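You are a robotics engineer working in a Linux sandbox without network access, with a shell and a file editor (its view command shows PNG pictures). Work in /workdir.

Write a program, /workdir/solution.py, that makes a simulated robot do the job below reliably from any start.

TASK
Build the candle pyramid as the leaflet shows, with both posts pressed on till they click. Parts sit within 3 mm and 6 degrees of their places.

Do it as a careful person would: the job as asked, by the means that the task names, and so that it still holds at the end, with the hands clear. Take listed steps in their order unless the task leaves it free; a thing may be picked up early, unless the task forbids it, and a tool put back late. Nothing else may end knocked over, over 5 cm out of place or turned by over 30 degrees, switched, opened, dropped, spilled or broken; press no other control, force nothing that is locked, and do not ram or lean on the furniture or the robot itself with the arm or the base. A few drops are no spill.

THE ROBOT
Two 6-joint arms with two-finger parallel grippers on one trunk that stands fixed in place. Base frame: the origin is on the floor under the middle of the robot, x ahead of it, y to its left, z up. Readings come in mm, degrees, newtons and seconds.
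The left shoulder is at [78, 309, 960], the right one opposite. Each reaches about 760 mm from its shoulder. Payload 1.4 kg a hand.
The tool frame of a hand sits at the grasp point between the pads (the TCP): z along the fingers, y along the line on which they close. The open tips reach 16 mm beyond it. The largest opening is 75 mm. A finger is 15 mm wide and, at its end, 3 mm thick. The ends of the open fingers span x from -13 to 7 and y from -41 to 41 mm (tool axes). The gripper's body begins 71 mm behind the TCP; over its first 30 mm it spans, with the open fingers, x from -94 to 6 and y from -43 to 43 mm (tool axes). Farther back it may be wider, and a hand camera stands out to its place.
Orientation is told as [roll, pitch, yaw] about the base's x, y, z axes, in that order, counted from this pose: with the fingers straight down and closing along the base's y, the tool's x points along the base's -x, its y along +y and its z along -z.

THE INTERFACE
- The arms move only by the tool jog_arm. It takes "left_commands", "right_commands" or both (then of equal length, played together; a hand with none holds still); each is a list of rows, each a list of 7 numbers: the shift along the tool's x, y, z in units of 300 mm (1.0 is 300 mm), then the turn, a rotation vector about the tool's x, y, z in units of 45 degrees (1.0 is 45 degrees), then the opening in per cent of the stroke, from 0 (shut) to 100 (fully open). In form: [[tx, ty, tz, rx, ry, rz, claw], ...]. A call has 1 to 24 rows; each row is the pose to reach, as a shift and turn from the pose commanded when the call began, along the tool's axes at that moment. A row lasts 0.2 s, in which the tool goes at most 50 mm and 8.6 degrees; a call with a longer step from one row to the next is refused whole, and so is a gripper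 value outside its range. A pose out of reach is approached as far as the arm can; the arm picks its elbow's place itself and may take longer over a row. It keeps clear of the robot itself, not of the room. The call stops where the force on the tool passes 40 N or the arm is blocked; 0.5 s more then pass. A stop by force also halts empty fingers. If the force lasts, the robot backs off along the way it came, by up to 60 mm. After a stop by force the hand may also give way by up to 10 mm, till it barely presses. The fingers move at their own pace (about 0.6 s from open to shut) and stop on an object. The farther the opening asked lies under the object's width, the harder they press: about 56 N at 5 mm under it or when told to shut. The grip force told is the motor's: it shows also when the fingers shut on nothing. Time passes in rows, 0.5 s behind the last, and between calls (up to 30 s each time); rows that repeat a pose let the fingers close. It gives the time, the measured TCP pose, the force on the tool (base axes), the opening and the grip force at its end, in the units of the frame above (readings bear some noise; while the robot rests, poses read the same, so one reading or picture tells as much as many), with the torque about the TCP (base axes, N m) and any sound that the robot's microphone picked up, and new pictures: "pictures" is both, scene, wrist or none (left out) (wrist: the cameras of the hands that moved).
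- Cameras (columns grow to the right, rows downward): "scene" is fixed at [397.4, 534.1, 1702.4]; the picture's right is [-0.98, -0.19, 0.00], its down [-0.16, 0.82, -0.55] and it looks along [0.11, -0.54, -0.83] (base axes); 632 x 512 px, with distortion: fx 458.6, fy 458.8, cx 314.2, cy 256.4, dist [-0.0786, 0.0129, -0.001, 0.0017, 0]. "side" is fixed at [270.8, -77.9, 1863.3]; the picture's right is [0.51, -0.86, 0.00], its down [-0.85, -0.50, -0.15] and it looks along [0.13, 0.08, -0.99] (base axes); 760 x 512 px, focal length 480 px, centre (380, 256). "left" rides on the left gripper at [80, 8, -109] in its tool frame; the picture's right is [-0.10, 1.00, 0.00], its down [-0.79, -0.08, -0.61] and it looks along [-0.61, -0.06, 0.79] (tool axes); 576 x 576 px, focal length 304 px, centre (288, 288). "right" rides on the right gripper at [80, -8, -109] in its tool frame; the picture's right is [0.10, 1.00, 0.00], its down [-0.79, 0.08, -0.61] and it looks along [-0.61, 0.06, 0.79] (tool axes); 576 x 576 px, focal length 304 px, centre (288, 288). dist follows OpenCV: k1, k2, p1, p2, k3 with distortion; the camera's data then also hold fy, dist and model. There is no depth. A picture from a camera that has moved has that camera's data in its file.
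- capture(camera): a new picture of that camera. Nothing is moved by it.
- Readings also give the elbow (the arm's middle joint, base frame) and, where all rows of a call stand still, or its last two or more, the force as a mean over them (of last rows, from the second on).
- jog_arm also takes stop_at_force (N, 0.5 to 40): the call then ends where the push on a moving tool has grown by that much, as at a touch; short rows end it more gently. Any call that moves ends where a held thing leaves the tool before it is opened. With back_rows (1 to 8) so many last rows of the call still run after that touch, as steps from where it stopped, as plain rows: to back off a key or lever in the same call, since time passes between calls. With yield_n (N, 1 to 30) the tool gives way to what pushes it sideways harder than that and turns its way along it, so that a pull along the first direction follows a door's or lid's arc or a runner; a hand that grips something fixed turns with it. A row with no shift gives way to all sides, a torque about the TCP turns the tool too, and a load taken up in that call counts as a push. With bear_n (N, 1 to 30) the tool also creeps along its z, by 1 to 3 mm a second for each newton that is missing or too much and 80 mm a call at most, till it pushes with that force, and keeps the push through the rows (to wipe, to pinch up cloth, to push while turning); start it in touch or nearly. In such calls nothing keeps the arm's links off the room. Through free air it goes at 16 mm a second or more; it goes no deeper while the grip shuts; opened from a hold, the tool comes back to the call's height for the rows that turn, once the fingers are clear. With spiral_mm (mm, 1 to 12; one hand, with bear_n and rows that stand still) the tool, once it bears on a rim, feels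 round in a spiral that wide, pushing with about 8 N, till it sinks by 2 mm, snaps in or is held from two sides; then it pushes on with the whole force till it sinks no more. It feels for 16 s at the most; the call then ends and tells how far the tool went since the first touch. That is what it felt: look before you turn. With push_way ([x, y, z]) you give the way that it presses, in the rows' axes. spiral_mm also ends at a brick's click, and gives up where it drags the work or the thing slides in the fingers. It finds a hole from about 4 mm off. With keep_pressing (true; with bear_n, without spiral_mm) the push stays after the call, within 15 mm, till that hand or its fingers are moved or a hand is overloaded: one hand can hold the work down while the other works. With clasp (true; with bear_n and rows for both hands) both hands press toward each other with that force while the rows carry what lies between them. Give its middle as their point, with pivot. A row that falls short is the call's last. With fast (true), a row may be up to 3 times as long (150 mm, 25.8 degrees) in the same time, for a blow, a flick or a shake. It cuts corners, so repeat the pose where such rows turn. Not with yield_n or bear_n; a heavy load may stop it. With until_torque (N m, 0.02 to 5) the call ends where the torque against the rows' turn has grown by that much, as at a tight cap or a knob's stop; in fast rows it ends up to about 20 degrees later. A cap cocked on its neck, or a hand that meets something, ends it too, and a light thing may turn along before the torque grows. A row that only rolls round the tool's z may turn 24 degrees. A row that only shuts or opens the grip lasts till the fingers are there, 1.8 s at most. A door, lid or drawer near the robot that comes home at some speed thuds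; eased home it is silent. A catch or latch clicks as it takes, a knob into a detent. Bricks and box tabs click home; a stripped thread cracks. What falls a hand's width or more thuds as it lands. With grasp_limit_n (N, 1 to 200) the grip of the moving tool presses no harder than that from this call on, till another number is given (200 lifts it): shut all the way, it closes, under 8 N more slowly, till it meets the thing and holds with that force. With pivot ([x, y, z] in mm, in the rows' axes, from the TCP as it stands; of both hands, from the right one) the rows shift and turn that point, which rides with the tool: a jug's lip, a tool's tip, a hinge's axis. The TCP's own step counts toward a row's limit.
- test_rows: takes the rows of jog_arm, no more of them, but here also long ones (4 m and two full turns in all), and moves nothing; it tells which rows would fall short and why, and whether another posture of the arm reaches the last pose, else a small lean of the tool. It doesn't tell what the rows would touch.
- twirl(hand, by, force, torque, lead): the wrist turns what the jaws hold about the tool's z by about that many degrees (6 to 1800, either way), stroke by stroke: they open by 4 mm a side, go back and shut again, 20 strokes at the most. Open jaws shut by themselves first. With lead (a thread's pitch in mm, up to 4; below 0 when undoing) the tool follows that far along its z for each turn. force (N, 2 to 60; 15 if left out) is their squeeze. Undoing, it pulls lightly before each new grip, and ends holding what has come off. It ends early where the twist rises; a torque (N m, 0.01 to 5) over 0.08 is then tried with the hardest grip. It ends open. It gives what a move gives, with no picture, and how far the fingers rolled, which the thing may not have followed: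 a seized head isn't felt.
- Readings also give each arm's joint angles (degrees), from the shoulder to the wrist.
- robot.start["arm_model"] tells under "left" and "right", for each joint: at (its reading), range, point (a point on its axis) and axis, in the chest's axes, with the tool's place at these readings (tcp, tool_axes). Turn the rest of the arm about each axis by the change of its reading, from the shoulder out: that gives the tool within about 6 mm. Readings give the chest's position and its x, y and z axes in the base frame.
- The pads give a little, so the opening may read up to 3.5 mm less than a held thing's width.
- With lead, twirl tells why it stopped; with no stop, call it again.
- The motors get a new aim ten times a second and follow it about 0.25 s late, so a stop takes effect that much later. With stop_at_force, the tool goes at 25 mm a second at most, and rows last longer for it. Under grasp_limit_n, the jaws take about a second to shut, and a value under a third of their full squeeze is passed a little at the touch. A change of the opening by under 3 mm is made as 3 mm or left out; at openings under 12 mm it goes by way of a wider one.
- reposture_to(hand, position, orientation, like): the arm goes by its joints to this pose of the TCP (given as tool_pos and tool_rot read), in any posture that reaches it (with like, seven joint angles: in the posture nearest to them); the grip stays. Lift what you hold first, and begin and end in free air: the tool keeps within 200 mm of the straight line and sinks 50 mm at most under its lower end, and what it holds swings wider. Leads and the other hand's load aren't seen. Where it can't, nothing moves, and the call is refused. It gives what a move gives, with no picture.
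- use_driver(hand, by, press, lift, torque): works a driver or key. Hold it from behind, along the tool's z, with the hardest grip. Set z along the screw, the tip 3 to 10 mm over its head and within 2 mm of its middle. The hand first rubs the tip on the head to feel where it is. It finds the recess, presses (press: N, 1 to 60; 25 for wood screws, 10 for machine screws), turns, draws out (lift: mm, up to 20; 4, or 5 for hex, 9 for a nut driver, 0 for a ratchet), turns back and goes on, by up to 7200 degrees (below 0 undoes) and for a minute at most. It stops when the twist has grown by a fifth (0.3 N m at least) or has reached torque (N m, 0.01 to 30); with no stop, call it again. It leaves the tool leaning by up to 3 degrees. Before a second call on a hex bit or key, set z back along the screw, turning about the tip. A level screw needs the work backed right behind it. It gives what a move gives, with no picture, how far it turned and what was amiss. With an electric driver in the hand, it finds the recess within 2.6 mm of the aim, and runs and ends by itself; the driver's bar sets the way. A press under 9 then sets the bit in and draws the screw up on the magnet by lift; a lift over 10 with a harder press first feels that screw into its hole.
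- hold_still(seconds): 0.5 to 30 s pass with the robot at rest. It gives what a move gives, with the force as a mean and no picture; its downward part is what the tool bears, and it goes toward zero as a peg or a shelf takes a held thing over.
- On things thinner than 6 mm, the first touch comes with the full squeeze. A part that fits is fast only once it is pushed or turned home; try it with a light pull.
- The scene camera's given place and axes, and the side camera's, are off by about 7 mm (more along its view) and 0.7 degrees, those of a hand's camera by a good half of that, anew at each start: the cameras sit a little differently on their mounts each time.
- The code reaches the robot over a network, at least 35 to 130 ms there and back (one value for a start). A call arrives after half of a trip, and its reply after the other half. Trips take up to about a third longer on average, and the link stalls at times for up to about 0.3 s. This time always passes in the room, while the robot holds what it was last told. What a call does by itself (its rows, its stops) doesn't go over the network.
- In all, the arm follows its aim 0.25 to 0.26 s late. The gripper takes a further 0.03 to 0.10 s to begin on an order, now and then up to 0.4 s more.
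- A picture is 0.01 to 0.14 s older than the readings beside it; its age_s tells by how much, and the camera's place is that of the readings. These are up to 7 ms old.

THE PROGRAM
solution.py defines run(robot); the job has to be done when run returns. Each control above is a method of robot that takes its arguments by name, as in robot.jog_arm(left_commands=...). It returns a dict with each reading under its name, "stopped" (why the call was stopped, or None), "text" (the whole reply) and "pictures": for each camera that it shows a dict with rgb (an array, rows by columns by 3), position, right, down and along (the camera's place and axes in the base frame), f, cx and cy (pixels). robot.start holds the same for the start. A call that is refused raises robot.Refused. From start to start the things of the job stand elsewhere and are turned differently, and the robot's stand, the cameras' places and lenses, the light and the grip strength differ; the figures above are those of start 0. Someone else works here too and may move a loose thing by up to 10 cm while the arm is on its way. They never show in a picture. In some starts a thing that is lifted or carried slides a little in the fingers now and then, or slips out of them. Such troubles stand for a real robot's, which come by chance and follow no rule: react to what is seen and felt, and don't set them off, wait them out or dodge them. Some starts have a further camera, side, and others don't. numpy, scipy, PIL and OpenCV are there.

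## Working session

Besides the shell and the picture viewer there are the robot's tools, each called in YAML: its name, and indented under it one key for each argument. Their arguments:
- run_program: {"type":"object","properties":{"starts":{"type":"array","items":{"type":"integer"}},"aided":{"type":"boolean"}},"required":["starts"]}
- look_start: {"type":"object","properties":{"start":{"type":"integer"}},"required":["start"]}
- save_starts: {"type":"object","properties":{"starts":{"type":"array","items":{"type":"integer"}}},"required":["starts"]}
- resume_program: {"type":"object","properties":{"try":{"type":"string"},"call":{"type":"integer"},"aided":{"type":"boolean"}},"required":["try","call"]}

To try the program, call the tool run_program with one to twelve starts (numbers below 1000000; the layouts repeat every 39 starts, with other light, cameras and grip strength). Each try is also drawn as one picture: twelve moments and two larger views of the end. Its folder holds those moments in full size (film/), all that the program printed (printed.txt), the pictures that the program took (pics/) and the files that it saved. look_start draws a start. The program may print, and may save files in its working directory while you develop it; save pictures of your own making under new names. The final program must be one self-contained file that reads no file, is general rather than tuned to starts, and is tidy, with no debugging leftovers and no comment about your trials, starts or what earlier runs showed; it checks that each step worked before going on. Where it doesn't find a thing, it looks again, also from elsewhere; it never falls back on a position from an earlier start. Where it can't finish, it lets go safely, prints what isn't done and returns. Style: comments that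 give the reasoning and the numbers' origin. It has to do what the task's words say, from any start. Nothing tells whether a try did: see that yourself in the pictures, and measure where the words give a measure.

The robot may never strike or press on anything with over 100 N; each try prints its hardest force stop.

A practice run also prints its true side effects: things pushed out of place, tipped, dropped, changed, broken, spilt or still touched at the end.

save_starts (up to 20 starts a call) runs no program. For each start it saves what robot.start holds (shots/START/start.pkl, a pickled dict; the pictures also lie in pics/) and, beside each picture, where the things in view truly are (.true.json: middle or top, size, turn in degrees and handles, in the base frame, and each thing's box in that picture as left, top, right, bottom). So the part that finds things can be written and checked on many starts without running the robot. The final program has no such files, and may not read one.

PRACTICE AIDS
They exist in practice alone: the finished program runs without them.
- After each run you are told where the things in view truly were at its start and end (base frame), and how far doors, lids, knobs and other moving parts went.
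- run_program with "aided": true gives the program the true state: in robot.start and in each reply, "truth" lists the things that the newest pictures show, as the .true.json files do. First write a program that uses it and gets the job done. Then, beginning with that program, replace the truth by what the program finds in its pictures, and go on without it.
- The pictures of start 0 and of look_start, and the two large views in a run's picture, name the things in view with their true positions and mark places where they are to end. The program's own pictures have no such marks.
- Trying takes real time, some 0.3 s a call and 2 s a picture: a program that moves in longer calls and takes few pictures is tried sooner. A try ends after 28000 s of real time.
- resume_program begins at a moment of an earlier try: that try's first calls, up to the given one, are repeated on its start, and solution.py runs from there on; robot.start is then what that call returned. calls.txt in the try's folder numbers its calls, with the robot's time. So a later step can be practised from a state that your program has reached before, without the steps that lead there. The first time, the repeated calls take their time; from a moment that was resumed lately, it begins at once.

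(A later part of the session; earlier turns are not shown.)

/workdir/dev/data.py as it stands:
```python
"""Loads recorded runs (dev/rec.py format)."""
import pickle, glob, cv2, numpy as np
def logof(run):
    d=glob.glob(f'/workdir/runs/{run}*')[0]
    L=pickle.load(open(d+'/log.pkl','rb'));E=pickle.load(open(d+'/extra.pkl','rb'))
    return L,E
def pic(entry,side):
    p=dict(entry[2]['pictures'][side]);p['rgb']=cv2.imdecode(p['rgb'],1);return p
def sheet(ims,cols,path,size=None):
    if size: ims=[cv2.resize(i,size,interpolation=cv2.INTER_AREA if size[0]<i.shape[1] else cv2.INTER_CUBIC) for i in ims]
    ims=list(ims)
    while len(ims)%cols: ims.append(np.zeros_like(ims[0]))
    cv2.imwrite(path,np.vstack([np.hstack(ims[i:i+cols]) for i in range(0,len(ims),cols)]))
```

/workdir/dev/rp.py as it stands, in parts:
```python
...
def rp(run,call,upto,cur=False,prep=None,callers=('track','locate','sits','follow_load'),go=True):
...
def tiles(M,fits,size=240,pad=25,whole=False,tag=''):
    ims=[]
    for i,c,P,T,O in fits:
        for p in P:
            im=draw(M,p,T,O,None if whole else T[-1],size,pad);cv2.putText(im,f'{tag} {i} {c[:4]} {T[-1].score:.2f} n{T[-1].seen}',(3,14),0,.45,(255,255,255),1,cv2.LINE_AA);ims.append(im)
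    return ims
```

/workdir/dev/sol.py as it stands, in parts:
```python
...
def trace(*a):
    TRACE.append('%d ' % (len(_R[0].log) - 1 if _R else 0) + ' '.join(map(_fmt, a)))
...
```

```bash
cd /workdir/dev; for s in 169 178 180 197 223; do echo "## $s"; python mv.py 035_start$s | head -8 | cut -c1-170; done; cat > r15.py <<'E'
from rp import *
from data import sheet
ims=[]
for run,c,u in [(169,74,94),(197,121,146),(178,143,150),(180,204,210),(223,642,655)]:
    M=rp('035_start%d'%run,c,u);F=M.FITS
    ims+=tiles(M,F[-1:],300,40,tag=str(run))+tiles(M,F[-1:],300,whole=True,tag=str(run))
sheet(ims,4) if sheet.__code__.co_argcount>1 else sheet(ims)
E
grep -n "def sheet" -A8 data.py; python r15.py
```

```text
## 169
035_start169 andle cup 174 183 [446.   5. 793.] [ -1.   6. -10.] yaw 98.0 97.0 tilt 1 4 L [447.   4. 819.] [447.   9. 807.] R [ 404. -114.  830.] [ 402. -113.  830.]
035_start169 andle cup 184 186 [445.  11. 783.] [-2.  1. 10.] yaw 97.0 97.0 tilt 4 5 L [447.   9. 807.] [445.  10. 817.] R [ 402. -113.  830.] [ 402. -113.  830.]
035_start169 andle cup 203 205 [445.  12. 783.] [-3.  2. 11.] yaw 98.0 98.0 tilt 2 3 L [446.  10. 807.] [443.  11. 818.] R [ 401. -113.  829.] [ 401. -113.  829.]
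035_start169 andle cup 256 258 [ 445. -100.  783.] [-1.  0. 10.] yaw -142.0 -142.0 tilt 1 1 L [404. -16. 869.] [404. -16. 868.] R [446. -97. 804.] [446. -97. 815.]
035_start169 andle cup 266 274 [446. -98. 791.] [-7. -4. -8.] yaw -142.0 -142.0 tilt 2 1 L [404. -16. 868.] [404. -17. 868.] R [446. -96. 812.] [ 442. -100.  804.]
035_start169 andle cup 363 365 [305. -99. 783.] [-3.  4. 11.] yaw -36.0 -36.0 tilt 0 1 L [ 302. -100.  811.] [300. -97. 823.] R [ 235. -163.  857.] [ 235. -163.  857.]
035_start169 andle cup 382 384 [301. -93. 783.] [-2.  2.  9.] yaw -36.0 -36.0 tilt 0 1 L [299. -95. 811.] [297. -92. 820.] R [ 234. -162.  857.] [ 234. -162.  857.]
## 178
035_start178 andle cup 143 149 [350.   1. 753.] [ 27. -51.   0.] yaw -95.0 -88.0 tilt 0 0 L [514.  15. 873.] [ 286.  382. 1036.] R [578. -93. 829.] [344.   2. 816.]
035_start178 andle cup 296 304 [441.  13. 794.] [  2.   0. -10.] yaw -119.0 -118.0 tilt 0 1 L [436.  23. 815.] [438.  22. 805.] R [350. -75. 832.] [349. -74. 831.]
035_start178 andle cup 305 307 [443.  13. 784.] [-1.  1.  9.] yaw -118.0 -118.0 tilt 1 2 L [438.  22. 805.] [438.  23. 815.] R [349. -74. 831.] [348. -74. 831.]
## 180
035_start180 andle cup 204 209 [358.  95. 753.] [-12. -57.   0.] yaw -163.0 -154.0 tilt 0 0 L [618.  67. 827.] [ 282.  381. 1039.] R [588. -35. 838.] [359.  95. 812.]
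## 197
035_start197 andle cup 294 302 [324.  19. 793.] [ -5.   9. -10.] yaw -32.0 -32.0 tilt 2 2 L [320.   9. 814.] [315.  15. 803.] R [ 299. -131.  885.] [ 298. -131.  884.]
035_start197 andle cup 303 305 [319.  28. 783.] [ 0.  1. 11.] yaw -32.0 -32.0 tilt 2 3 L [315.  15. 803.] [315.  16. 815.] R [ 298. -131.  884.] [ 297. -131.  884.]
035_start197 andle cup 313 321 [323.  20. 794.] [ -5.   9. -11.] yaw -32.0 -32.0 tilt 2 3 L [320.   9. 814.] [315.  16. 803.] R [ 297. -130.  884.] [ 297. -130.  883.]
## 223
9:def sheet(ims,cols,path,size=None):
10-    if size: ims=[cv2.resize(i,size,interpolation=cv2.INTER_AREA if size[0]<i.shape[1] else cv2.INTER_CUBIC) for i in ims]
11-    ims=list(ims)
12-    while len(ims)%cols: ims.append(np.zeros_like(ims[0]))
13-    cv2.imwrite(path,np.vstack([np.hstack(ims[i:i+cols]) for i in range(0,len(ims),cols)]))Traceback (most recent call last):
  File "/workdir/dev/r15.py", line 7, in <module>
    sheet(ims,4) if sheet.__code__.co_argcount>1 else sheet(ims)
    ~~~~~^^^^^^^
TypeError: sheet() missing 1 required positional argument: 'path'
```

```bash
cd /workdir/dev; cat > r15.py <<'E'
from rp import *
from data import sheet
ims=[]
for run,c,u in [(169,74,94),(197,121,146),(223,642,655)]:
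    M=rp('035_start%d'%run,c,u);F=M.FITS
    ims+=tiles(M,F[-1:],360,40,tag=str(run))+tiles(M,F[-1:],360,whole=True,tag=str(run))
sheet(ims,4,'/workdir/v/x.png')
E
python r15.py; sed -n '/^15[0-9] ==/,/^2[1-9][0-9] ==/p' ../runs/035_start169/trace.txt | grep -v " track " | cut -c1-90 | head -70
```

```text
(no output)
```

View /workdir/v/x.png

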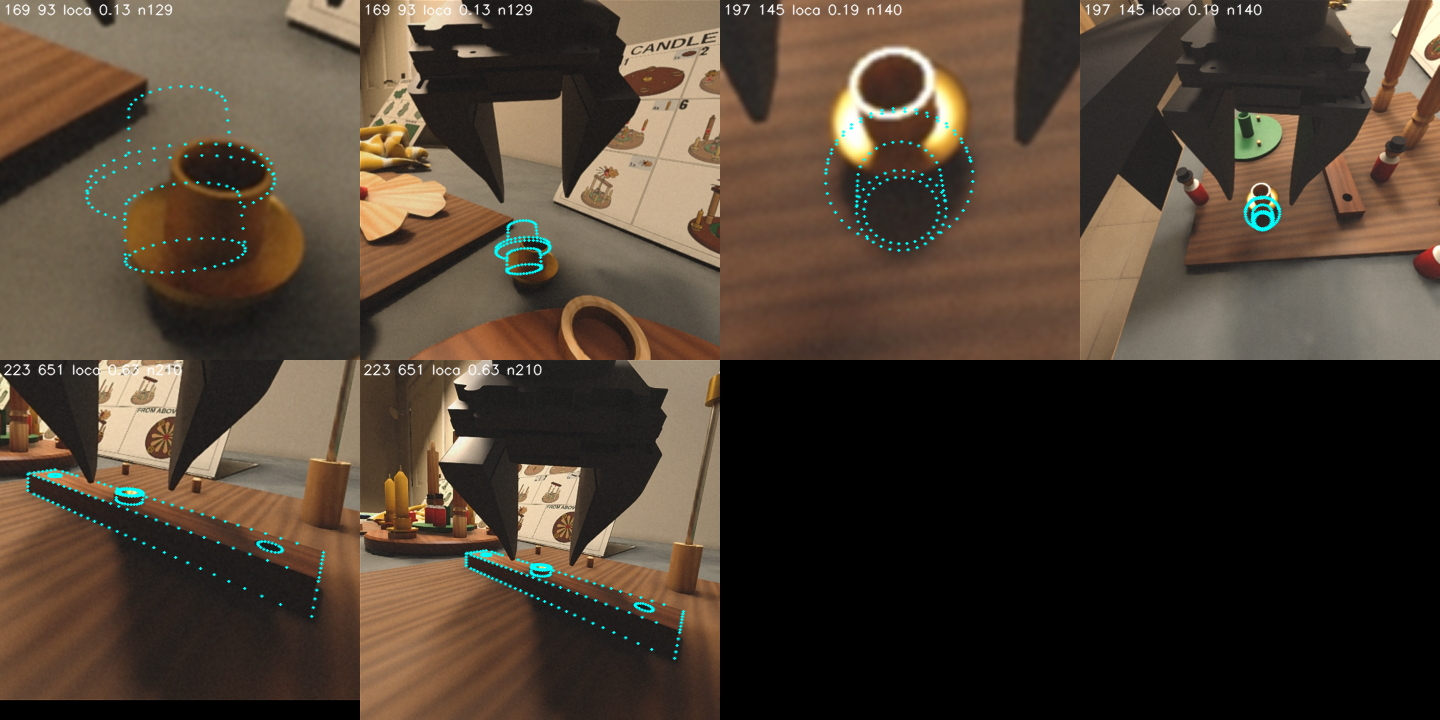

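```bash
cd /workdir/dev; awk '$1>=160 && $1<=290' ../runs/035_start169/trace.txt | grep -v " track \| stock " | cut -c1-90 | head -90
```

```text
160   width 18.50 19.20
167   load 0.49 [-0.5 -0.2 1.8 -0.3 0.2 0.0] 2
167   look [-9.4 -6.5 44.3 -1.4 1.1 -0.5]
171   load 0.54 [0.1 0.0 0.1 0.3 0.4 -0.0] 2
171   look [-2.6 -7.6 29.8 -1.7 0.3 -0.5]
174   load 0.56 [-0.4 -0.0 1.0 -0.0 0.9 0.0] 2
174   look [-0.8 -4.3 18.2 -0.3 0.9 -0.3]
175   mouth [5.3 -4.7 6.7 -0.0 -0.4 -0.2]
176   mouth [0.2 0.5 0.6 1.2 1.0 -0.1]
177   sunk [-2.8 2.9 -1.5 1.7 1.6 -0.1]
178   again [-3.1 1.8 -1.8 1.6 1.6 -0.1]
179   again [-3.1 1.6 -2.0 1.8 1.5 -0.2]
180   again [-2.3 2.1 -2.1 1.8 1.5 -0.2]
181   again [-3.0 1.7 -2.5 1.7 1.6 -0.2]
182   relaxed [-1.0 2.5 -1.9 1.7 1.5 -0.0]
184   load 0.55 [-0.1 -0.1 -0.5 0.4 2.5 -0.1] 2
184   look [-2.4 2.2 6.9 2.4 3.9 -0.0]
187   load 0.58 [0.7 0.2 -1.3 -0.0 -0.2 0.0] 1
187   look [-5.4 4.6 17.9 2.9 4.3 -0.1]
191   load 0.56 [-0.7 -0.1 1.2 -0.1 -0.5 0.0] 2
191   look [0.5 -3.9 28.1 -1.7 -0.7 -0.0]
194   load 0.53 [-0.3 -0.0 0.6 -0.2 1.0 0.1] 2
194   look [3.0 -4.0 20.7 -0.8 -0.4 0.0]
195   mouth [-1.1 1.3 2.7 0.7 0.6 0.1]
196   sunk [-2.3 3.4 -1.1 1.2 1.1 0.2]
197   again [-2.9 2.1 -1.5 1.0 1.2 0.1]
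198   again [-2.8 1.8 -1.8 1.0 1.0 0.0]
199   again [-1.7 2.7 -1.7 1.0 1.0 0.2]
200   again [-2.0 2.2 -2.0 1.0 1.1 0.1]
201   relaxed [-1.9 2.2 -1.2 1.0 1.0 0.1]
203   load 0.57 [0.1 -0.0 -0.4 0.7 0.8 -0.2] 1
203   look [-2.2 2.7 7.1 0.5 2.4 0.2]
206   load 0.59 [0.4 -0.0 -0.9 -0.2 -0.9 0.0] 1
206   look [-5.1 5.0 18.1 1.0 2.2 0.2]
210   load 0.51 [-0.2 -0.0 0.4 -0.0 -0.7 0.0] 2
210   look [2.7 -5.1 33.5 -2.2 -1.7 -0.2]
213   load 0.60 [0.1 0.1 -0.1 -0.1 0.4 0.0] 1
213   look [4.3 -4.5 22.5 -1.4 -1.3 -0.1]
214   mouth [-0.6 1.3 1.8 0.1 0.0 0.0]
215   sunk [-2.6 1.2 -0.8 0.3 0.3 -0.1]
216   again [0.3 0.5 -8.3 0.2 0.3 -0.0]
217   relaxed [-0.4 -0.3 -8.4 0.2 0.3 -0.1]
222   sits cup [0.3 0.4 -0.6] 1.44 0.60 292
222 == cup call 222
222 plan cup [212.2 50.7 753.6] 1.60 0.60
222   right tilt 8.00 
228   locate [0.5 -1.3 0.3] 0.62 753.95
231   locate [0.1 0.5 0.2] 0.42 754.17
232   at [0.1 -1.1 -0.4 0.0 -0.0 -0.3]
233   width 18.40 19.20
240   load 0.52 [0.9 0.1 -0.4 0.1 -0.4 0.0] 2
240   look [-3.6 6.3 45.1 1.9 -1.0 -0.2]
244   load 0.46 [0.1 0.1 -0.1 0.3 -0.7 0.1] 6
244   look [0.2 4.5 29.7 0.3 -1.6 0.1]
247   load 0.43 [0.0 0.1 -0.2 0.2 -0.6 0.1] 6
247   look [0.9 1.9 19.0 -0.9 -1.4 0.1]
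248   mouth [3.0 0.6 0.6 -1.4 -1.6 0.2]
249   sunk [2.5 1.1 -0.5 -1.4 -1.5 0.3]
250   again [3.5 1.5 -0.7 -1.3 -1.6 0.2]
251   again [3.6 1.9 -1.2 -1.4 -1.6 0.2]
252   again [4.2 0.9 -1.3 -1.4 -1.6 0.2]
253   again [4.1 1.4 -1.6 -1.4 -1.4 0.1]
254   relaxed [2.7 1.8 -0.1 -1.3 -1.2 0.3]
256   load 0.43 [-0.1 -0.0 0.1 0.3 0.7 0.0] 6
256   look [2.5 0.7 7.8 -1.8 -0.4 0.2]
259   load 0.43 [0.5 0.1 -0.7 0.2 -1.1 0.1] 6
259   look [2.3 0.6 18.1 -2.3 -0.6 0.1]
263   load 0.42 [-1.0 -0.1 2.1 -0.3 0.7 -0.1] 6
263   look [0.3 6.1 25.7 1.6 -0.2 0.3]
266   load 0.45 [0.8 -0.0 -1.7 0.0 -2.3 -0.0] 6
266   look [3.7 3.2 16.3 0.1 -3.0 0.3]
267   mouth [-1.0 -1.4 2.5 -0.9 -1.9 0.5]
268   sunk [-3.5 -1.9 -0.4 -1.1 -1.2 0.5]
269   again [-1.7 -1.6 -1.3 -1.0 -1.5 0.5]
270   again [-1.7 -0.7 -1.4 -1.0 -1.5 0.5]
271   again [-1.9 -1.0 -1.8 -1.0 -1.5 0.5]
272   again [-1.2 -1.6 -1.9 -0.9 -1.5 0.3]
273   relaxed [-1.7 -2.3 -0.5 -1.0 -1.4 0.4]
275   load 0.47 [-0.2 -0.0 0.2 0.1 0.4 0.0] 6
275   look [-2.6 -1.5 7.6 -0.9 -0.3 0.4]
278   load 0.48 [0.8 0.0 -1.3 -0.3 0.1 -0.0] 2
278   look [-4.7 -1.9 19.5 -0.7 0.1 0.4]
282   load 0.51 [-0.5 0.1 1.0 0.2 -0.0 0.1] 2
282   look [3.4 6.4 32.0 1.3 -1.2 0.1]
285   load 0.48 [-0.1 0.0 0.4 -0.0 0.1 0.0] 2
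285   look [7.8 5.2 21.8 0.7 -1.8 0.2]
286   mouth [-0.8 -0.6 1.3 -1.0 0.4 0.5]
287   sunk [-1.0 -0.7 -2.2 -1.1 0.7 0.5]
288   again [0.1 0.2 -8.3 -0.9 0.7 0.4]
289   relaxed [0.2 -1.1 -8.2 -1.0 0.7 0.3]
```

```bash
cd /workdir/dev; cat > k1.py <<'E'
"""k1.py RUN..: per insertion, number of entry tries, and low scores"""
import sys,glob,re
for d in [d for a in sys.argv[1:] for d in sorted(glob.glob('/workdir/runs/'+a+'*'))]:
    o=[];low=[]
    for l in open(d+'/trace.txt'):
        w=l.split()
        if len(w)<2: continue
        if w[1]=='==': o.append([w[2][:3],0,''])
        elif w[1]=='sunk': o[-1][1]+=1
        elif w[1]=='HITCH' and o: o[-1][2]+='H'
        elif 'stop' in w and 'tilt' in w: o[-1][2]+='*'
        elif w[1]=='press': o[-1][2]+='p'
    print(d[-12:],' '.join('%s%s%s'%(a,n if n!=1 else '',h) for a,n,h in o))
E
python k1.py 035 034
```

```text
035_start169 cup0*H cup3 cup3 cup cup3 tur sin sin sin can can can can posppp posppp bar spi fan Non0
035_start172 cup2 cup cup cup tur sin sin sin can can can2 can2 posppp posppp bar spi fan Non0
035_start178 cup0* cup cup0H cup cup cup2 tur sin sin sin can can can can posppp pospppp bar spi fan Non0
035_start180 cup0*H cup cup0H cup cup cup2 tur sin sin0* sin sin can can can can pospppp pospppp bar spi fan Non0
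035_start197 cup cup0*H cup cup cup3 tur sin sin sin can can2 can can2 pos pospppp bar spi fan Non0
035_start213 cup cup cup cup tur sin0* sin sin sin can can can can posppp posppp bar spi fan Non0
035_start223 cup cup cup cup tur0H tur sin sin sin can can can can posppp pospp bar0H bar spi fan Non0
035_start232 cup cup cup cup tur sin sin sin can can can can pospppp posppp bar spi fan Non0
034_start158 cup cup0*H cup cup cup tur sin sin sin can can can can posppp pospppp bar spi fan Non0
034_start162 cup0H cup0* cup0*H cup cup cup cup tur sin0* sin sin sin can can can can pospppp posppp bar spi4 fan0H fanH fan Non0
034_start169 cup0* cup cup cup2 cup6H cup2 tur sin sin sin can2 can can can posppp posppp bar spi6H spi0* spiH spi0* spi fan Non0
034_start172 cup cup0H cup cup0H cup cup0H cup0H cup tur0H tur0
034_start174 cup cup cup cup tur sin0* sin sin sin can can can can posppp pos bar spi fan Non0
034_start178 cup cup cup cup tur0H tur0H tur0H tur0H tur0H tur0
034_start180 cup0*H cup cup cup cup tur sin sin0* sin sin can can can can pospppp pos6H pos6H pos6H pos6H pos0
034_start193 cup4 cup2 cup cup tur sin sin sin can can can can pospp pospppp bar spi fan Non0
```

```bash
cd /workdir
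free -m; (setsid nohup bash -c 'for i in $(seq 400); do echo $(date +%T) $(free -m | awk "/Mem/{print \$3}") $(ps -eo rss,comm | grep python | sort -n | tail -1); sleep 10; done' > /tmp/mem.txt 2>&1 &); sleep 1; cat /tmp/mem.txt
```

```text
               total        used        free      shared  buff/cache   available
Mem:            3984         370        3374          13         490        3614
Swap:              0           0           0
bash: line 620: setsid: command not found
```

run_program:
  starts: [237,238,244,249,251,253,259,261,264,266]
  aided: true

```text
start 237: the program ran to its end; ended at 4059 s after 1417 calls; force stops 0; side effects: none; picture: runs/036_start237/film.png
truly, at the start (base frame, mm): pyramid base middle [437.0, 15.0, 761.0], turned -96.0 degrees; brass candle cup middle [268.0, 408.0, 753.0], turned -165.0 degrees; pyramid candle middle [345.0, 365.0, 786.0], turned -90.0 degrees; brass candle cup middle [225.0, 328.0, 756.0], turned -129.0 degrees; pyramid candle middle [345.0, 305.0, 786.0], turned -90.0 degrees; brass candle cup middle [275.0, 245.0, 762.0], turned -90.0 degrees; pyramid candle middle [345.0, 245.0, 786.0], turned -90.0 degrees; brass candle cup middle [256.0, 160.0, 762.0], turned 150.0 degrees; pyramid candle middle [345.0, 185.0, 786.0], turned -90.0 degrees; turntable middle [278.0, -233.0, 769.0], turned 153.0 degrees; carol singer middle [537.0, -406.0, 759.0], turned 10.0 degrees; carol singer middle [335.0, -328.0, 775.0], turned -153.0 degrees; carol singer middle [446.0, -346.0, 775.0], turned 134.0 degrees; cross bar middle [405.0, -255.0, 758.0], turned -90.0 degrees; spindle middle [500.0, -336.0, 839.0], turned -90.0 degrees; fan wheel middle [470.0, 275.0, 768.0],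 turned -90.0 degrees
truly, at the end (base frame, mm): pyramid base middle [437.0, 15.0, 761.0], turned -96.0 degrees; brass candle cup middle [372.0, 77.0, 775.0], turned 132.0 degrees; pyramid candle middle [345.0, 365.0, 786.0], turned -90.0 degrees; brass candle cup middle [512.0, 63.0, 775.0], turned 125.0 degrees; pyramid candle middle [345.0, 305.0, 786.0], turned -90.0 degrees; brass candle cup middle [361.0, -32.0, 775.0], turned -94.0 degrees; pyramid candle middle [345.0, 245.0, 786.0], turned -90.0 degrees; brass candle cup middle [501.0, -47.0, 775.0], turned 103.0 degrees; pyramid candle middle [345.0, 185.0, 786.0], turned -90.0 degrees; turntable middle [437.0, 16.0, 788.0], turned 141.0 degrees; carol singer middle [534.0, -407.0, 759.0], turned 10.0 degrees; carol singer middle [457.0, 41.0, 801.0], turned -114.0 degrees; carol singer middle [449.0, -15.0, 801.0], turned 170.0 degrees; cross bar middle [405.0, -255.0, 758.0], turned -90.0 degrees; spindle middle [500.0, -336.0, 839.0], turned -90.0 degrees; fan wheel middle [470.0, 275.0, 768.0], turned -90.0 degrees
Looking again, as the cup is not where it was.
Looking again, as a singer is missing.
Looking again, as a singer is missing.
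Looking again, as a singer is missing.
Looking again, as a singer is missing.
ution.py", line 1945, in run
    try: _run(r)
         ~~~~^^^
  File "solution.py", line 1889, in run
    builder.build()
    ~~~~~~~~~~~~~^^
  File "solution.py", line 1857, in build
    checkpoint(self, seat)
    ~~~~~~~~~~^^^^^^^^^^^^
  File "solution.py", line 1983, in checkpoint
    if late: raise TimeoutError('dev limit')
             ^^^^^^^^^^^^^^^^^^^^^^^^^^^^^^^
TimeoutError: dev limit

1417 JUDGE worst 1.2 BAD pyramid candle off 290 tilt 0; BAD pyramid candle off 231 tilt 0; BAD pyramid candle off 172 tilt 0; BAD pyramid candle off 1
calls 1418 pics 475 real 5007 cpu 1186

start 238: the program ran to its end; ended at 1915 s after 1071 calls; force stops 0; side effects: py spindle is still touched; picture: runs/036_start238/film.png
truly, at the start (base frame, mm): pyramid base middle [460.0, -90.0, 761.0], turned -90.0 degrees; brass candle cup middle [475.0, 203.0, 762.0], turned 13.0 degrees; pyramid candle middle [402.0, 258.0, 786.0], turned -90.0 degrees; brass candle cup middle [332.0, 198.0, 762.0], turned -90.0 degrees; pyramid candle middle [402.0, 198.0, 786.0], turned -90.0 degrees; brass candle cup middle [312.0, -57.0, 753.0], turned -21.0 degrees; pyramid candle middle [402.0, 138.0, 786.0], turned -90.0 degrees; brass candle cup middle [457.0, 59.0, 762.0], turned -48.0 degrees; pyramid candle middle [402.0, 78.0, 786.0], turned -90.0 degrees; turntable middle [352.0, -297.0, 769.0], turned -90.0 degrees; carol singer middle [414.0, -419.0, 775.0], turned 170.0 degrees; carol singer middle [280.0, -469.0, 766.0], turned -130.0 degrees; carol singer middle [385.0, -523.0, 749.0], turned 179.0 degrees; cross bar middle [471.0, -309.0, 758.0], turned -92.0 degrees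; spindle middle [550.0, -436.0, 839.0], turned -90.0 degrees; fan wheel middle [601.0, 226.0, 768.0], turned -176.0 degrees
truly, at the end (base frame, mm): pyramid base middle [460.0, -90.0, 761.0], turned -90.0 degrees; brass candle cup middle [390.0, -35.0, 775.0], turned -13.0 degrees; pyramid candle middle [390.0, -35.0, 811.0], turned -122.0 degrees; brass candle cup middle [391.0, -145.0, 775.0], turned -113.0 degrees; pyramid candle middle [391.0, -145.0, 811.0], turned -123.0 degrees; brass candle cup middle [530.0, -35.0, 775.0], turned -37.0 degrees; pyramid candle middle [531.0, -145.0, 811.0], turned -87.0 degrees; brass candle cup middle [531.0, -145.0, 775.0], turned -39.0 degrees; pyramid candle middle [530.0, -34.0, 811.0], turned -111.0 degrees; turntable middle [460.0, -90.0, 788.0], turned -67.0 degrees; carol singer middle [464.0, -57.0, 801.0], turned -111.0 degrees; carol singer middle [430.0, -103.0, 801.0], turned -54.0 degrees; carol singer middle [486.0, -110.0, 801.0], turned -64.0 degrees; cross bar middle [461.0, -89.0, 921.0], turned -90.0 degrees; spindle middle [377.0, -165.0, 1044.0], turned 10.0 degrees; fan wheel middle [601.0, 226.0, 768.0], turned -176.0 degrees
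Looking again, as the pyramid is not where it was.
Looking again, as the right arm stopped: stopped in row 24 (right hand): the arm was blocked; the commanded pose is now the measured one.
Looking again, as the spindle is not to be seen in the hand.
Looking again, as the spindle is not to be seen in the hand.
Looking again, as the spindle is not to be seen in the hand.
ution.py", line 1945, in run
    try: _run(r)
         ~~~~^^^
  File "solution.py", line 1889, in run
    builder.build()
    ~~~~~~~~~~~~~^^
  File "solution.py", line 1857, in build
    checkpoint(self, seat)
    ~~~~~~~~~~^^^^^^^^^^^^
  File "solution.py", line 1983, in checkpoint
    if late: raise TimeoutError('dev limit')
             ^^^^^^^^^^^^^^^^^^^^^^^^^^^^^^^
TimeoutError: dev limit

1071 JUDGE worst 1.4 2 turned post unseen; BAD spindle off 200 tilt 134; BAD fan wheel off 402 tilt 0
calls 1072 pics 348 real 2975 cpu 254

start 244: the program ran to its end; ended at 1497 s after 825 calls; force stops 0; side effects: none; picture: runs/036_start244/film.png
truly, at the start (base frame, mm): pyramid base middle [423.0, -41.0, 761.0], turned -96.0 degrees; brass candle cup middle [347.0, 366.0, 756.0], turned -180.0 degrees; pyramid candle middle [445.0, 315.0, 786.0], turned -90.0 degrees; brass candle cup middle [532.0, 344.0, 762.0], turned 58.0 degrees; pyramid candle middle [445.0, 255.0, 786.0], turned -90.0 degrees; brass candle cup middle [307.0, 196.0, 755.0], turned -87.0 degrees; pyramid candle middle [445.0, 195.0, 786.0], turned -90.0 degrees; brass candle cup middle [395.0, 115.0, 762.0], turned 105.0 degrees; pyramid candle middle [445.0, 135.0, 786.0], turned -90.0 degrees; turntable middle [336.0, -317.0, 769.0], turned 179.0 degrees; carol singer middle [558.0, -188.0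, 775.0], turned -147.0 degrees; carol singer middle [501.0, -394.0, 775.0], turned -116.0 degrees; carol singer middle [435.0, -244.0, 775.0], turned 31.0 degrees; cross bar middle [481.0, -258.0, 758.0], turned -89.0 degrees; spindle middle [600.0, -386.0, 839.0], turned -90.0 degrees; fan wheel middle [570.0, 225.0, 768.0], turned -90.0 degrees
truly, at the end (base frame, mm): pyramid base middle [423.0, -41.0, 761.0], turned -96.0 degrees; brass candle cup middle [499.0, 7.0, 775.0], turned 60.0 degrees; pyramid candle middle [348.0, -88.0, 811.0], turned -150.0 degrees; brass candle cup middle [359.0, 21.0, 775.0], turned 10.0 degrees; pyramid candle middle [359.0, 21.0, 811.0], turned -135.0 degrees; brass candle cup middle [348.0, -88.0, 775.0], turned 118.0 degrees; pyramid candle middle [498.0, 7.0, 811.0], turned -108.0 degrees; brass candle cup middle [487.0, -103.0, 775.0], turned 88.0 degrees; pyramid candle middle [487.0, -103.0, 811.0], turned -113.0 degrees; turntable middle [423.0, -41.0, 788.0], turned -133.0 degrees; carol singer middle [399.0, -19.0, 801.0], turned -153.0 degrees; carol singer middle [416.0, -73.0, 801.0], turned -38.0 degrees; carol singer middle [454.0, -32.0, 801.0], turned 55.0 degrees; cross bar middle [423.0, -40.0, 921.0], turned -96.0 degrees; spindle middle [424.0, -40.0, 878.0], turned -45.0 degrees; fan wheel middle [425.0, -39.0, 972.0], turned -125.0 degrees
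Looking again, as the cup is not where it was.
The candle pyramid is built.
825 JUDGE worst 2.8 2 turned post unseen
calls 826 pics 250 real 2208 cpu 185

start 249: the program ran to its end; ended at 1436 s after 776 calls; force stops 0; side effects: none; picture: runs/036_start249/film.png
truly, at the start (base frame, mm): pyramid base middle [397.0, 72.0, 761.0], turned 178.0 degrees; brass candle cup middle [510.0, 478.0, 755.0], turned 172.0 degrees; pyramid candle middle [395.0, 415.0, 786.0], turned -90.0 degrees; brass candle cup middle [307.0, 355.0, 762.0], turned -13.0 degrees; pyramid candle middle [395.0, 355.0, 786.0], turned -90.0 degrees; brass candle cup middle [325.0, 295.0, 762.0], turned -90.0 degrees; pyramid candle middle [395.0, 295.0, 786.0], turned -90.0 degrees; brass candle cup middle [340.0, 227.0, 762.0], turned 51.0 degrees; pyramid candle middle [395.0, 235.0, 786.0], turned -90.0 degrees; turntable middle [332.0, -148.0, 769.0], turned -88.0 degrees; carol singer middle [310.0, -279.0, 775.0], turned -140.0 degrees; carol singer middle [422.0, -372.0, 749.0], turned -2.0 degrees; carol singer middle [346.0, -319.0, 775.0], turned -47.0 degrees; cross bar middle [437.0, -203.0, 758.0], turned -88.0 degrees; spindle middle [535.0, -282.0, 839.0], turned -88.0 degrees; fan wheel middle [520.0, 325.0, 768.0], turned -90.0 degrees
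truly, at the end (base frame, mm): pyramid base middle [397.0, 71.0, 761.0], turned 178.0 degrees; brass candle cup middle [454.0, 140.0, 775.0], turned 139.0 degrees; pyramid candle middle [344.0, 144.0, 811.0], turned -139.0 degrees; brass candle cup middle [344.0, 144.0, 775.0], turned -51.0 degrees; pyramid candle middle [454.0, 139.0, 811.0], turned -124.0 degrees; brass candle cup middle [450.0, 0.0, 775.0], turned -121.0 degrees; pyramid candle middle [340.0, 3.0, 811.0], turned -136.0 degrees; brass candle cup middle [340.0, 3.0, 775.0], turned 2.0 degrees; pyramid candle middle [450.0, 0.0, 811.0], turned -114.0 degrees; turntable middle [397.0, 71.0, 788.0], turned -65.0 degrees; carol singer middle [367.0, 57.0, 801.0], turned -146.0 degrees; carol singer middle [424.0, 52.0, 801.0], turned 115.0 degrees; carol singer middle [400.0, 104.0, 801.0], turned 23.0 degrees; cross bar middle [398.0, 71.0, 921.0], turned 178.0 degrees; spindle middle [398.0, 71.0, 878.0], turned -44.0 degrees; fan wheel middle [399.0, 70.0, 972.0], turned -130.0 degrees
The candle pyramid is built.
776 JUDGE worst 2.2 2 turned post unseen
calls 777 pics 231 real 2207 cpu 157

start 251: the program ran to its end; ended at 1271 s after 717 calls; force stops 0; side effects: none; picture: runs/036_start251/film.png
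truly, at the start (base frame, mm): pyramid base middle [431.0, 113.0, 761.0], turned 7.0 degrees; brass candle cup middle [269.0, 486.0, 762.0], turned 17.0 degrees; pyramid candle middle [345.0, 465.0, 786.0], turned -90.0 degrees; brass candle cup middle [226.0, 416.0, 757.0], turned 61.0 degrees; pyramid candle middle [345.0, 405.0, 786.0], turned -90.0 degrees; brass candle cup middle [291.0, 350.0, 762.0], turned 24.0 degrees; pyramid candle middle [345.0, 345.0, 786.0], turned -90.0 degrees; brass candle cup middle [275.0, 285.0, 762.0], turned -90.0 degrees; pyramid candle middle [345.0, 285.0, 786.0], turned -90.0 degrees; turntable middle [302.0, -97.0, 769.0], turned -90.0 degrees; carol singer middle [370.0, -215.0, 775.0], turned -34.0 degrees; carol singer middle [325.0, -263.0, 775.0], turned -149.0 degrees; carol singer middle [314.0, -199.0, 775.0], turned -141.0 degrees; cross bar middle [427.0, -164.0, 758.0], turned -93.0 degrees; spindle middle [500.0, -236.0, 839.0], turned -90.0 degrees; fan wheel middle [470.0, 375.0, 768.0], turned -90.0 degrees
truly, at the end (base frame, mm): pyramid base middle [431.0, 113.0, 761.0], turned 7.0 degrees; brass candle cup middle [477.0, 189.0, 775.0], turned -49.0 degrees; pyramid candle middle [477.0, 189.0, 811.0], turned -137.0 degrees; brass candle cup middle [494.0, 50.0, 775.0], turned -95.0 degrees; brass candle cup middle [368.0, 176.0, 775.0], turned -70.0 degrees; pyramid candle middle [494.0, 50.0, 811.0], turned -134.0 degrees; brass candle cup middle [385.0, 37.0, 775.0], turned -127.0 degrees; pyramid candle middle [368.0, 176.0, 811.0], turned -119.0 degrees; turntable middle [431.0, 113.0, 788.0], turned -52.0 degrees; carol singer middle [426.0, 146.0, 801.0], turned 26.0 degrees; carol singer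 middle [405.0, 93.0, 801.0], turned -135.0 degrees; carol singer middle [462.0, 101.0, 801.0], turned -109.0 degrees; cross bar middle [431.0, 113.0, 921.0], turned 7.0 degrees; spindle middle [432.0, 112.0, 878.0], turned -44.0 degrees; fan wheel middle [433.0, 111.0, 972.0], turned -126.0 degrees; turned post middle [500.0, 121.0, 847.0], turned -61.0 degrees
The candle pyramid is built.
717 JUDGE worst 2.8 2 turned post unseen
calls 718 pics 213 real 1910 cpu 133

start 253: the program ran to its end; ended at 1490 s after 795 calls; force stops 0; side effects: none; picture: runs/036_start253/film.png
truly, at the start (base frame, mm): pyramid base middle [548.0, -44.0, 761.0], turned -89.0 degrees; brass candle cup middle [449.0, 358.0, 753.0], turned -8.0 degrees; pyramid candle middle [495.0, 315.0, 786.0], turned -90.0 degrees; brass candle cup middle [431.0, 294.0, 762.0], turned -18.0 degrees; pyramid candle middle [495.0, 255.0, 786.0], turned -90.0 degrees; brass candle cup middle [375.0, 186.0, 756.0], turned 97.0 degrees; pyramid candle middle [495.0, 195.0, 786.0], turned -90.0 degrees; brass candle cup middle [567.0, 91.0, 756.0], turned 68.0 degrees; pyramid candle middle [495.0, 135.0, 786.0], turned -90.0 degrees; turntable middle [452.0, -247.0, 769.0], turned -90.0 degrees; carol singer middle [420.0, -340.0, 775.0], turned -90.0 degrees; carol singer middle [410.0, -466.0, 749.0], turned 177.0 degrees; carol singer middle [541.0, -235.0, 775.0], turned -42.0 degrees; cross bar middle [608.0, -257.0, 758.0], turned -87.0 degrees; spindle middle [650.0, -386.0, 839.0], turned -90.0 degrees; fan wheel middle [620.0, 225.0, 768.0], turned -90.0 degrees
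truly, at the end (base frame, mm): pyramid base middle [548.0, -44.0, 761.0], turned -89.0 degrees; brass candle cup middle [477.0, 10.0, 775.0], turned -63.0 degrees; pyramid candle middle [617.0, 12.0, 811.0], turned -119.0 degrees; brass candle cup middle [479.0, -100.0, 775.0], turned -66.0 degrees; pyramid candle middle [477.0, 10.0, 811.0], turned -122.0 degrees; brass candle cup middle [619.0, -99.0, 775.0], turned -35.0 degrees; pyramid candle middle [479.0, -100.0, 811.0], turned -122.0 degrees; brass candle cup middle [617.0, 12.0, 775.0], turned 146.0 degrees; pyramid candle middle [619.0, -99.0, 811.0], turned -112.0 degrees; turntable middle [549.0, -44.0, 788.0], turned -78.0 degrees; carol singer middle [571.0, -69.0, 801.0], turned -106.0 degrees; carol singer middle [517.0, -51.0, 801.0], turned -83.0 degrees; carol singer middle [559.0, -13.0, 801.0], turned 10.0 degrees; cross bar middle [549.0, -44.0, 921.0], turned -89.0 degrees; spindle middle [549.0, -44.0, 878.0], turned -52.0 degrees; fan wheel middle [550.0, -43.0, 972.0], turned -122.0 degrees
Looking again, as a singer is missing.
The candle pyramid is built.
795 JUDGE worst 2.2 2 turned post unseen
calls 796 pics 245 real 2225 cpu 211

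start 259: the program ran to its end; ended at 1323 s after 723 calls; force stops 0; side effects: none; picture: runs/036_start259/film.png
truly, at the start (base frame, mm): pyramid base middle [386.0, 114.0, 761.0], turned -93.0 degrees; brass candle cup middle [195.0, 506.0, 756.0], turned 10.0 degrees; pyramid candle middle [293.0, 463.0, 786.0], turned -90.0 degrees; brass candle cup middle [293.0, 508.0, 753.0], turned 166.0 degrees; pyramid candle middle [292.0, 403.0, 786.0], turned -90.0 degrees; brass candle cup middle [205.0, 306.0, 762.0], turned 160.0 degrees; pyramid candle middle [292.0, 343.0, 786.0], turned -90.0 degrees; brass candle cup middle [228.0, 233.0, 756.0], turned 76.0 degrees; pyramid candle middle [292.0, 283.0, 786.0], turned -90.0 degrees; turntable middle [208.0, -99.0, 769.0], turned -62.0 degrees; carol singer middle [179.0, -250.0, 766.0], turned -29.0 degrees; carol singer middle [398.0, -229.0, 775.0], turned -102.0 degrees; carol singer middle [251.0, -235.0, 775.0], turned -132.0 degrees; cross bar middle [355.0, -155.0, 758.0], turned -90.0 degrees; spindle middle [450.0, -236.0, 839.0], turned -90.0 degrees; fan wheel middle [417.0, 373.0, 768.0], turned -90.0 degrees
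truly, at the end (base frame, mm): pyramid base middle [387.0, 115.0, 761.0], turned -94.0 degrees; brass candle cup middle [453.0, 55.0, 775.0], turned -91.0 degrees; pyramid candle middle [313.0, 65.0, 811.0], turned -166.0 degrees; brass candle cup middle [320.0, 175.0, 775.0], turned 81.0 degrees; pyramid candle middle [320.0, 175.0, 811.0], turned -130.0 degrees; brass candle cup middle [313.0, 65.0, 775.0], turned 79.0 degrees; pyramid candle middle [460.0, 164.0, 811.0], turned -124.0 degrees; brass candle cup middle [460.0, 164.0, 775.0], turned 157.0 degrees; pyramid candle middle [453.0, 55.0, 811.0], turned -108.0 degrees; turntable middle [387.0, 115.0, 788.0], turned -28.0 degrees; carol singer middle [371.0, 85.0, 801.0], turned -55.0 degrees; carol singer middle [369.0, 143.0, 801.0], turned 0.0 degrees; carol singer middle [420.0, 116.0, 801.0], turned -64.0 degrees; cross bar middle [388.0, 114.0, 921.0], turned -94.0 degrees; spindle middle [388.0, 114.0, 878.0], turned -46.0 degrees; fan wheel middle [389.0, 113.0, 972.0], turned -130.0 degrees
The candle pyramid is built.
723 JUDGE worst 2.8 2 turned post unseen
calls 724 pics 215 real 2072 cpu 169

start 261: the program ran to its end; ended at 1708 s after 839 calls; force stops 0; side effects: none; picture: runs/036_start261/film.png
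truly, at the start (base frame, mm): pyramid base middle [379.0, -9.0, 761.0], turned -89.0 degrees; brass candle cup middle [254.0, 380.0, 762.0], turned 177.0 degrees; pyramid candle middle [295.0, 365.0, 786.0], turned -90.0 degrees; brass candle cup middle [225.0, 305.0, 762.0], turned -90.0 degrees; pyramid candle middle [295.0, 305.0, 786.0], turned -90.0 degrees; brass candle cup middle [232.0, 219.0, 762.0], turned -115.0 degrees; pyramid candle middle [295.0, 245.0, 786.0], turned -90.0 degrees; brass candle cup middle [208.0, 54.0, 753.0], turned 42.0 degrees; pyramid candle middle [295.0, 185.0, 786.0], turned -90.0 degrees; turntable middle [252.0, -197.0, 769.0], turned -90.0 degrees; carol singer middle [235.0, -290.0, 775.0], turned 165.0 degrees; carol singer middle [189.0, -389.0, 766.0], turned 115.0 degrees; carol singer middle [326.0, -419.0, 749.0], turned 0.0 degrees; cross bar middle [385.0, -232.0, 758.0], turned 84.0 degrees; spindle middle [450.0, -336.0, 839.0], turned -90.0 degrees; fan wheel middle [420.0, 275.0, 768.0], turned -90.0 degrees
truly, at the end (base frame, mm): pyramid base middle [379.0, -9.0, 761.0], turned -89.0 degrees; brass candle cup middle [310.0, -64.0, 775.0], turned 62.0 degrees; pyramid candle middle [308.0, 46.0, 811.0], turned -159.0 degrees; brass candle cup middle [309.0, 46.0, 775.0], turned -50.0 degrees; pyramid candle middle [448.0, 48.0, 811.0], turned -125.0 degrees; brass candle cup middle [448.0, 47.0, 775.0], turned -67.0 degrees; pyramid candle middle [310.0, -64.0, 811.0], turned -129.0 degrees; brass candle cup middle [449.0, -63.0, 775.0], turned 100.0 degrees; pyramid candle middle [449.0, -63.0, 811.0], turned -124.0 degrees; turntable middle [379.0, -9.0, 788.0], turned -108.0 degrees; carol singer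 middle [385.0, -41.0, 801.0], turned 112.0 degrees; carol singer middle [348.0, 2.0, 801.0], turned -85.0 degrees; carol singer middle [403.0, 13.0, 801.0], turned -31.0 degrees; cross bar middle [380.0, -9.0, 921.0], turned 91.0 degrees; spindle middle [380.0, -9.0, 878.0], turned -36.0 degrees; fan wheel middle [382.0, -10.0, 972.0], turned -135.0 degrees
Looking again, as the cup is not where it was.
The candle pyramid is built.
839 JUDGE worst 1.6 2 turned post unseen; BAD fan wheel off 3 tilt 1
calls 840 pics 254 real 2450 cpu 236

start 264: the program ran to its end; ended at 1402 s after 754 calls; force stops 0; side effects: none; picture: runs/036_start264/film.png
truly, at the start (base frame, mm): pyramid base middle [365.0, -37.0, 761.0], turned -89.0 degrees; brass candle cup middle [253.0, 359.0, 756.0], turned -6.0 degrees; pyramid candle middle [295.0, 315.0, 786.0], turned -90.0 degrees; brass candle cup middle [225.0, 255.0, 762.0], turned -90.0 degrees; pyramid candle middle [295.0, 255.0, 786.0], turned -90.0 degrees; brass candle cup middle [203.0, 195.0, 762.0], turned -23.0 degrees; pyramid candle middle [295.0, 195.0, 786.0], turned -90.0 degrees; brass candle cup middle [195.0, 133.0, 762.0], turned -87.0 degrees; pyramid candle middle [295.0, 135.0, 786.0], turned -90.0 degrees; turntable middle [205.0, -255.0, 769.0], turned -110.0 degrees; carol singer middle [240.0, -435.0, 766.0], turned 98.0 degrees; carol singer middle [384.0, -210.0, 775.0], turned -176.0 degrees; carol singer middle [270.0, -355.0, 775.0], turned -89.0 degrees; cross bar middle [343.0, -289.0, 758.0], turned -89.0 degrees; spindle middle [440.0, -369.0, 839.0], turned -89.0 degrees; fan wheel middle [500.0, 270.0, 768.0], turned -6.0 degrees
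truly, at the end (base frame, mm): pyramid base middle [365.0, -37.0, 761.0], turned -88.0 degrees; brass candle cup middle [437.0, -90.0, 775.0], turned -150.0 degrees; pyramid candle middle [296.0, -93.0, 811.0], turned -154.0 degrees; brass candle cup middle [433.0, 20.0, 775.0], turned 36.0 degrees; pyramid candle middle [294.0, 17.0, 811.0], turned -128.0 degrees; brass candle cup middle [294.0, 16.0, 775.0], turned -23.0 degrees; pyramid candle middle [433.0, 21.0, 811.0], turned -97.0 degrees; brass candle cup middle [296.0, -93.0, 775.0], turned -23.0 degrees; pyramid candle middle [437.0, -90.0, 811.0], turned -132.0 degrees; turntable middle [365.0, -36.0, 788.0], turned -144.0 degrees; carol singer middle [351.0, -66.0, 801.0], turned -121.0 degrees; carol singer middle [346.0, -10.0, 801.0], turned -172.0 degrees; carol singer middle [397.0, -33.0, 801.0], turned -17.0 degrees; cross bar middle [366.0, -37.0, 921.0], turned 92.0 degrees; spindle middle [366.0, -37.0, 878.0], turned -30.0 degrees; fan wheel middle [366.0, -39.0, 972.0], turned -52.0 degrees
The candle pyramid is built.
754 JUDGE worst 2.2 2 turned post unseen
calls 755 pics 225 real 2202 cpu 200

start 266: the program ran to its end; ended at 1487 s after 810 calls; force stops 0; side effects: none; picture: runs/036_start266/film.png
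truly, at the start (base frame, mm): pyramid base middle [500.0, -36.0, 761.0], turned 175.0 degrees; brass candle cup middle [423.0, 368.0, 756.0], turned 103.0 degrees; pyramid candle middle [395.0, 315.0, 786.0], turned -90.0 degrees; brass candle cup middle [486.0, 341.0, 762.0], turned 95.0 degrees; pyramid candle middle [395.0, 255.0, 786.0], turned -90.0 degrees; brass candle cup middle [321.0, 4.0, 753.0], turned -110.0 degrees; pyramid candle middle [395.0, 195.0, 786.0], turned -90.0 degrees; brass candle cup middle [317.0, 222.0, 762.0], turned -21.0 degrees; pyramid candle middle [395.0, 135.0, 786.0], turned -90.0 degrees; turntable middle [352.0, -247.0, 769.0], turned -90.0 degrees; carol singer middle [278.0, -393.0, 766.0], turned 161.0 degrees; carol singer middle [353.0, -392.0, 775.0], turned -63.0 degrees; carol singer middle [422.0, -146.0, 749.0], turned -151.0 degrees; cross bar middle [467.0, -315.0, 758.0], turned -104.0 degrees; spindle middle [550.0, -386.0, 839.0], turned -90.0 degrees; fan wheel middle [523.0, 208.0, 769.0], turned 84.0 degrees
truly, at the end (base frame, mm): pyramid base middle [500.0, -36.0, 761.0], turned 175.0 degrees; brass candle cup middle [561.0, 29.0, 775.0], turned -1.0 degrees; pyramid candle middle [440.0, -102.0, 811.0], turned -145.0 degrees; brass candle cup middle [451.0, 39.0, 775.0], turned 62.0 degrees; pyramid candle middle [561.0, 29.0, 811.0], turned -113.0 degrees; brass candle cup middle [550.0, -110.0, 775.0], turned -143.0 degrees; pyramid candle middle [451.0, 39.0, 811.0], turned -110.0 degrees; brass candle cup middle [440.0, -102.0, 775.0], turned -68.0 degrees; pyramid candle middle [550.0, -110.0, 811.0], turned -115.0 degrees; turntable middle [501.0, -36.0, 788.0], turned -80.0 degrees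; carol singer middle [469.0, -41.0, 801.0], turned -134.0 degrees; carol singer middle [512.0, -5.0, 801.0], turned 2.0 degrees; carol singer middle [522.0, -61.0, 801.0], turned 120.0 degrees; cross bar middle [500.0, -36.0, 921.0], turned 175.0 degrees; spindle middle [501.0, -36.0, 878.0], turned -49.0 degrees; fan wheel middle [501.0, -37.0, 972.0], turned 64.0 degrees
Looking again, as the bar is not where it was.
The candle pyramid is built.
810 JUDGE worst 1.6 2 turned post unseen
calls 811 pics 248 real 2295 cpu 192
```

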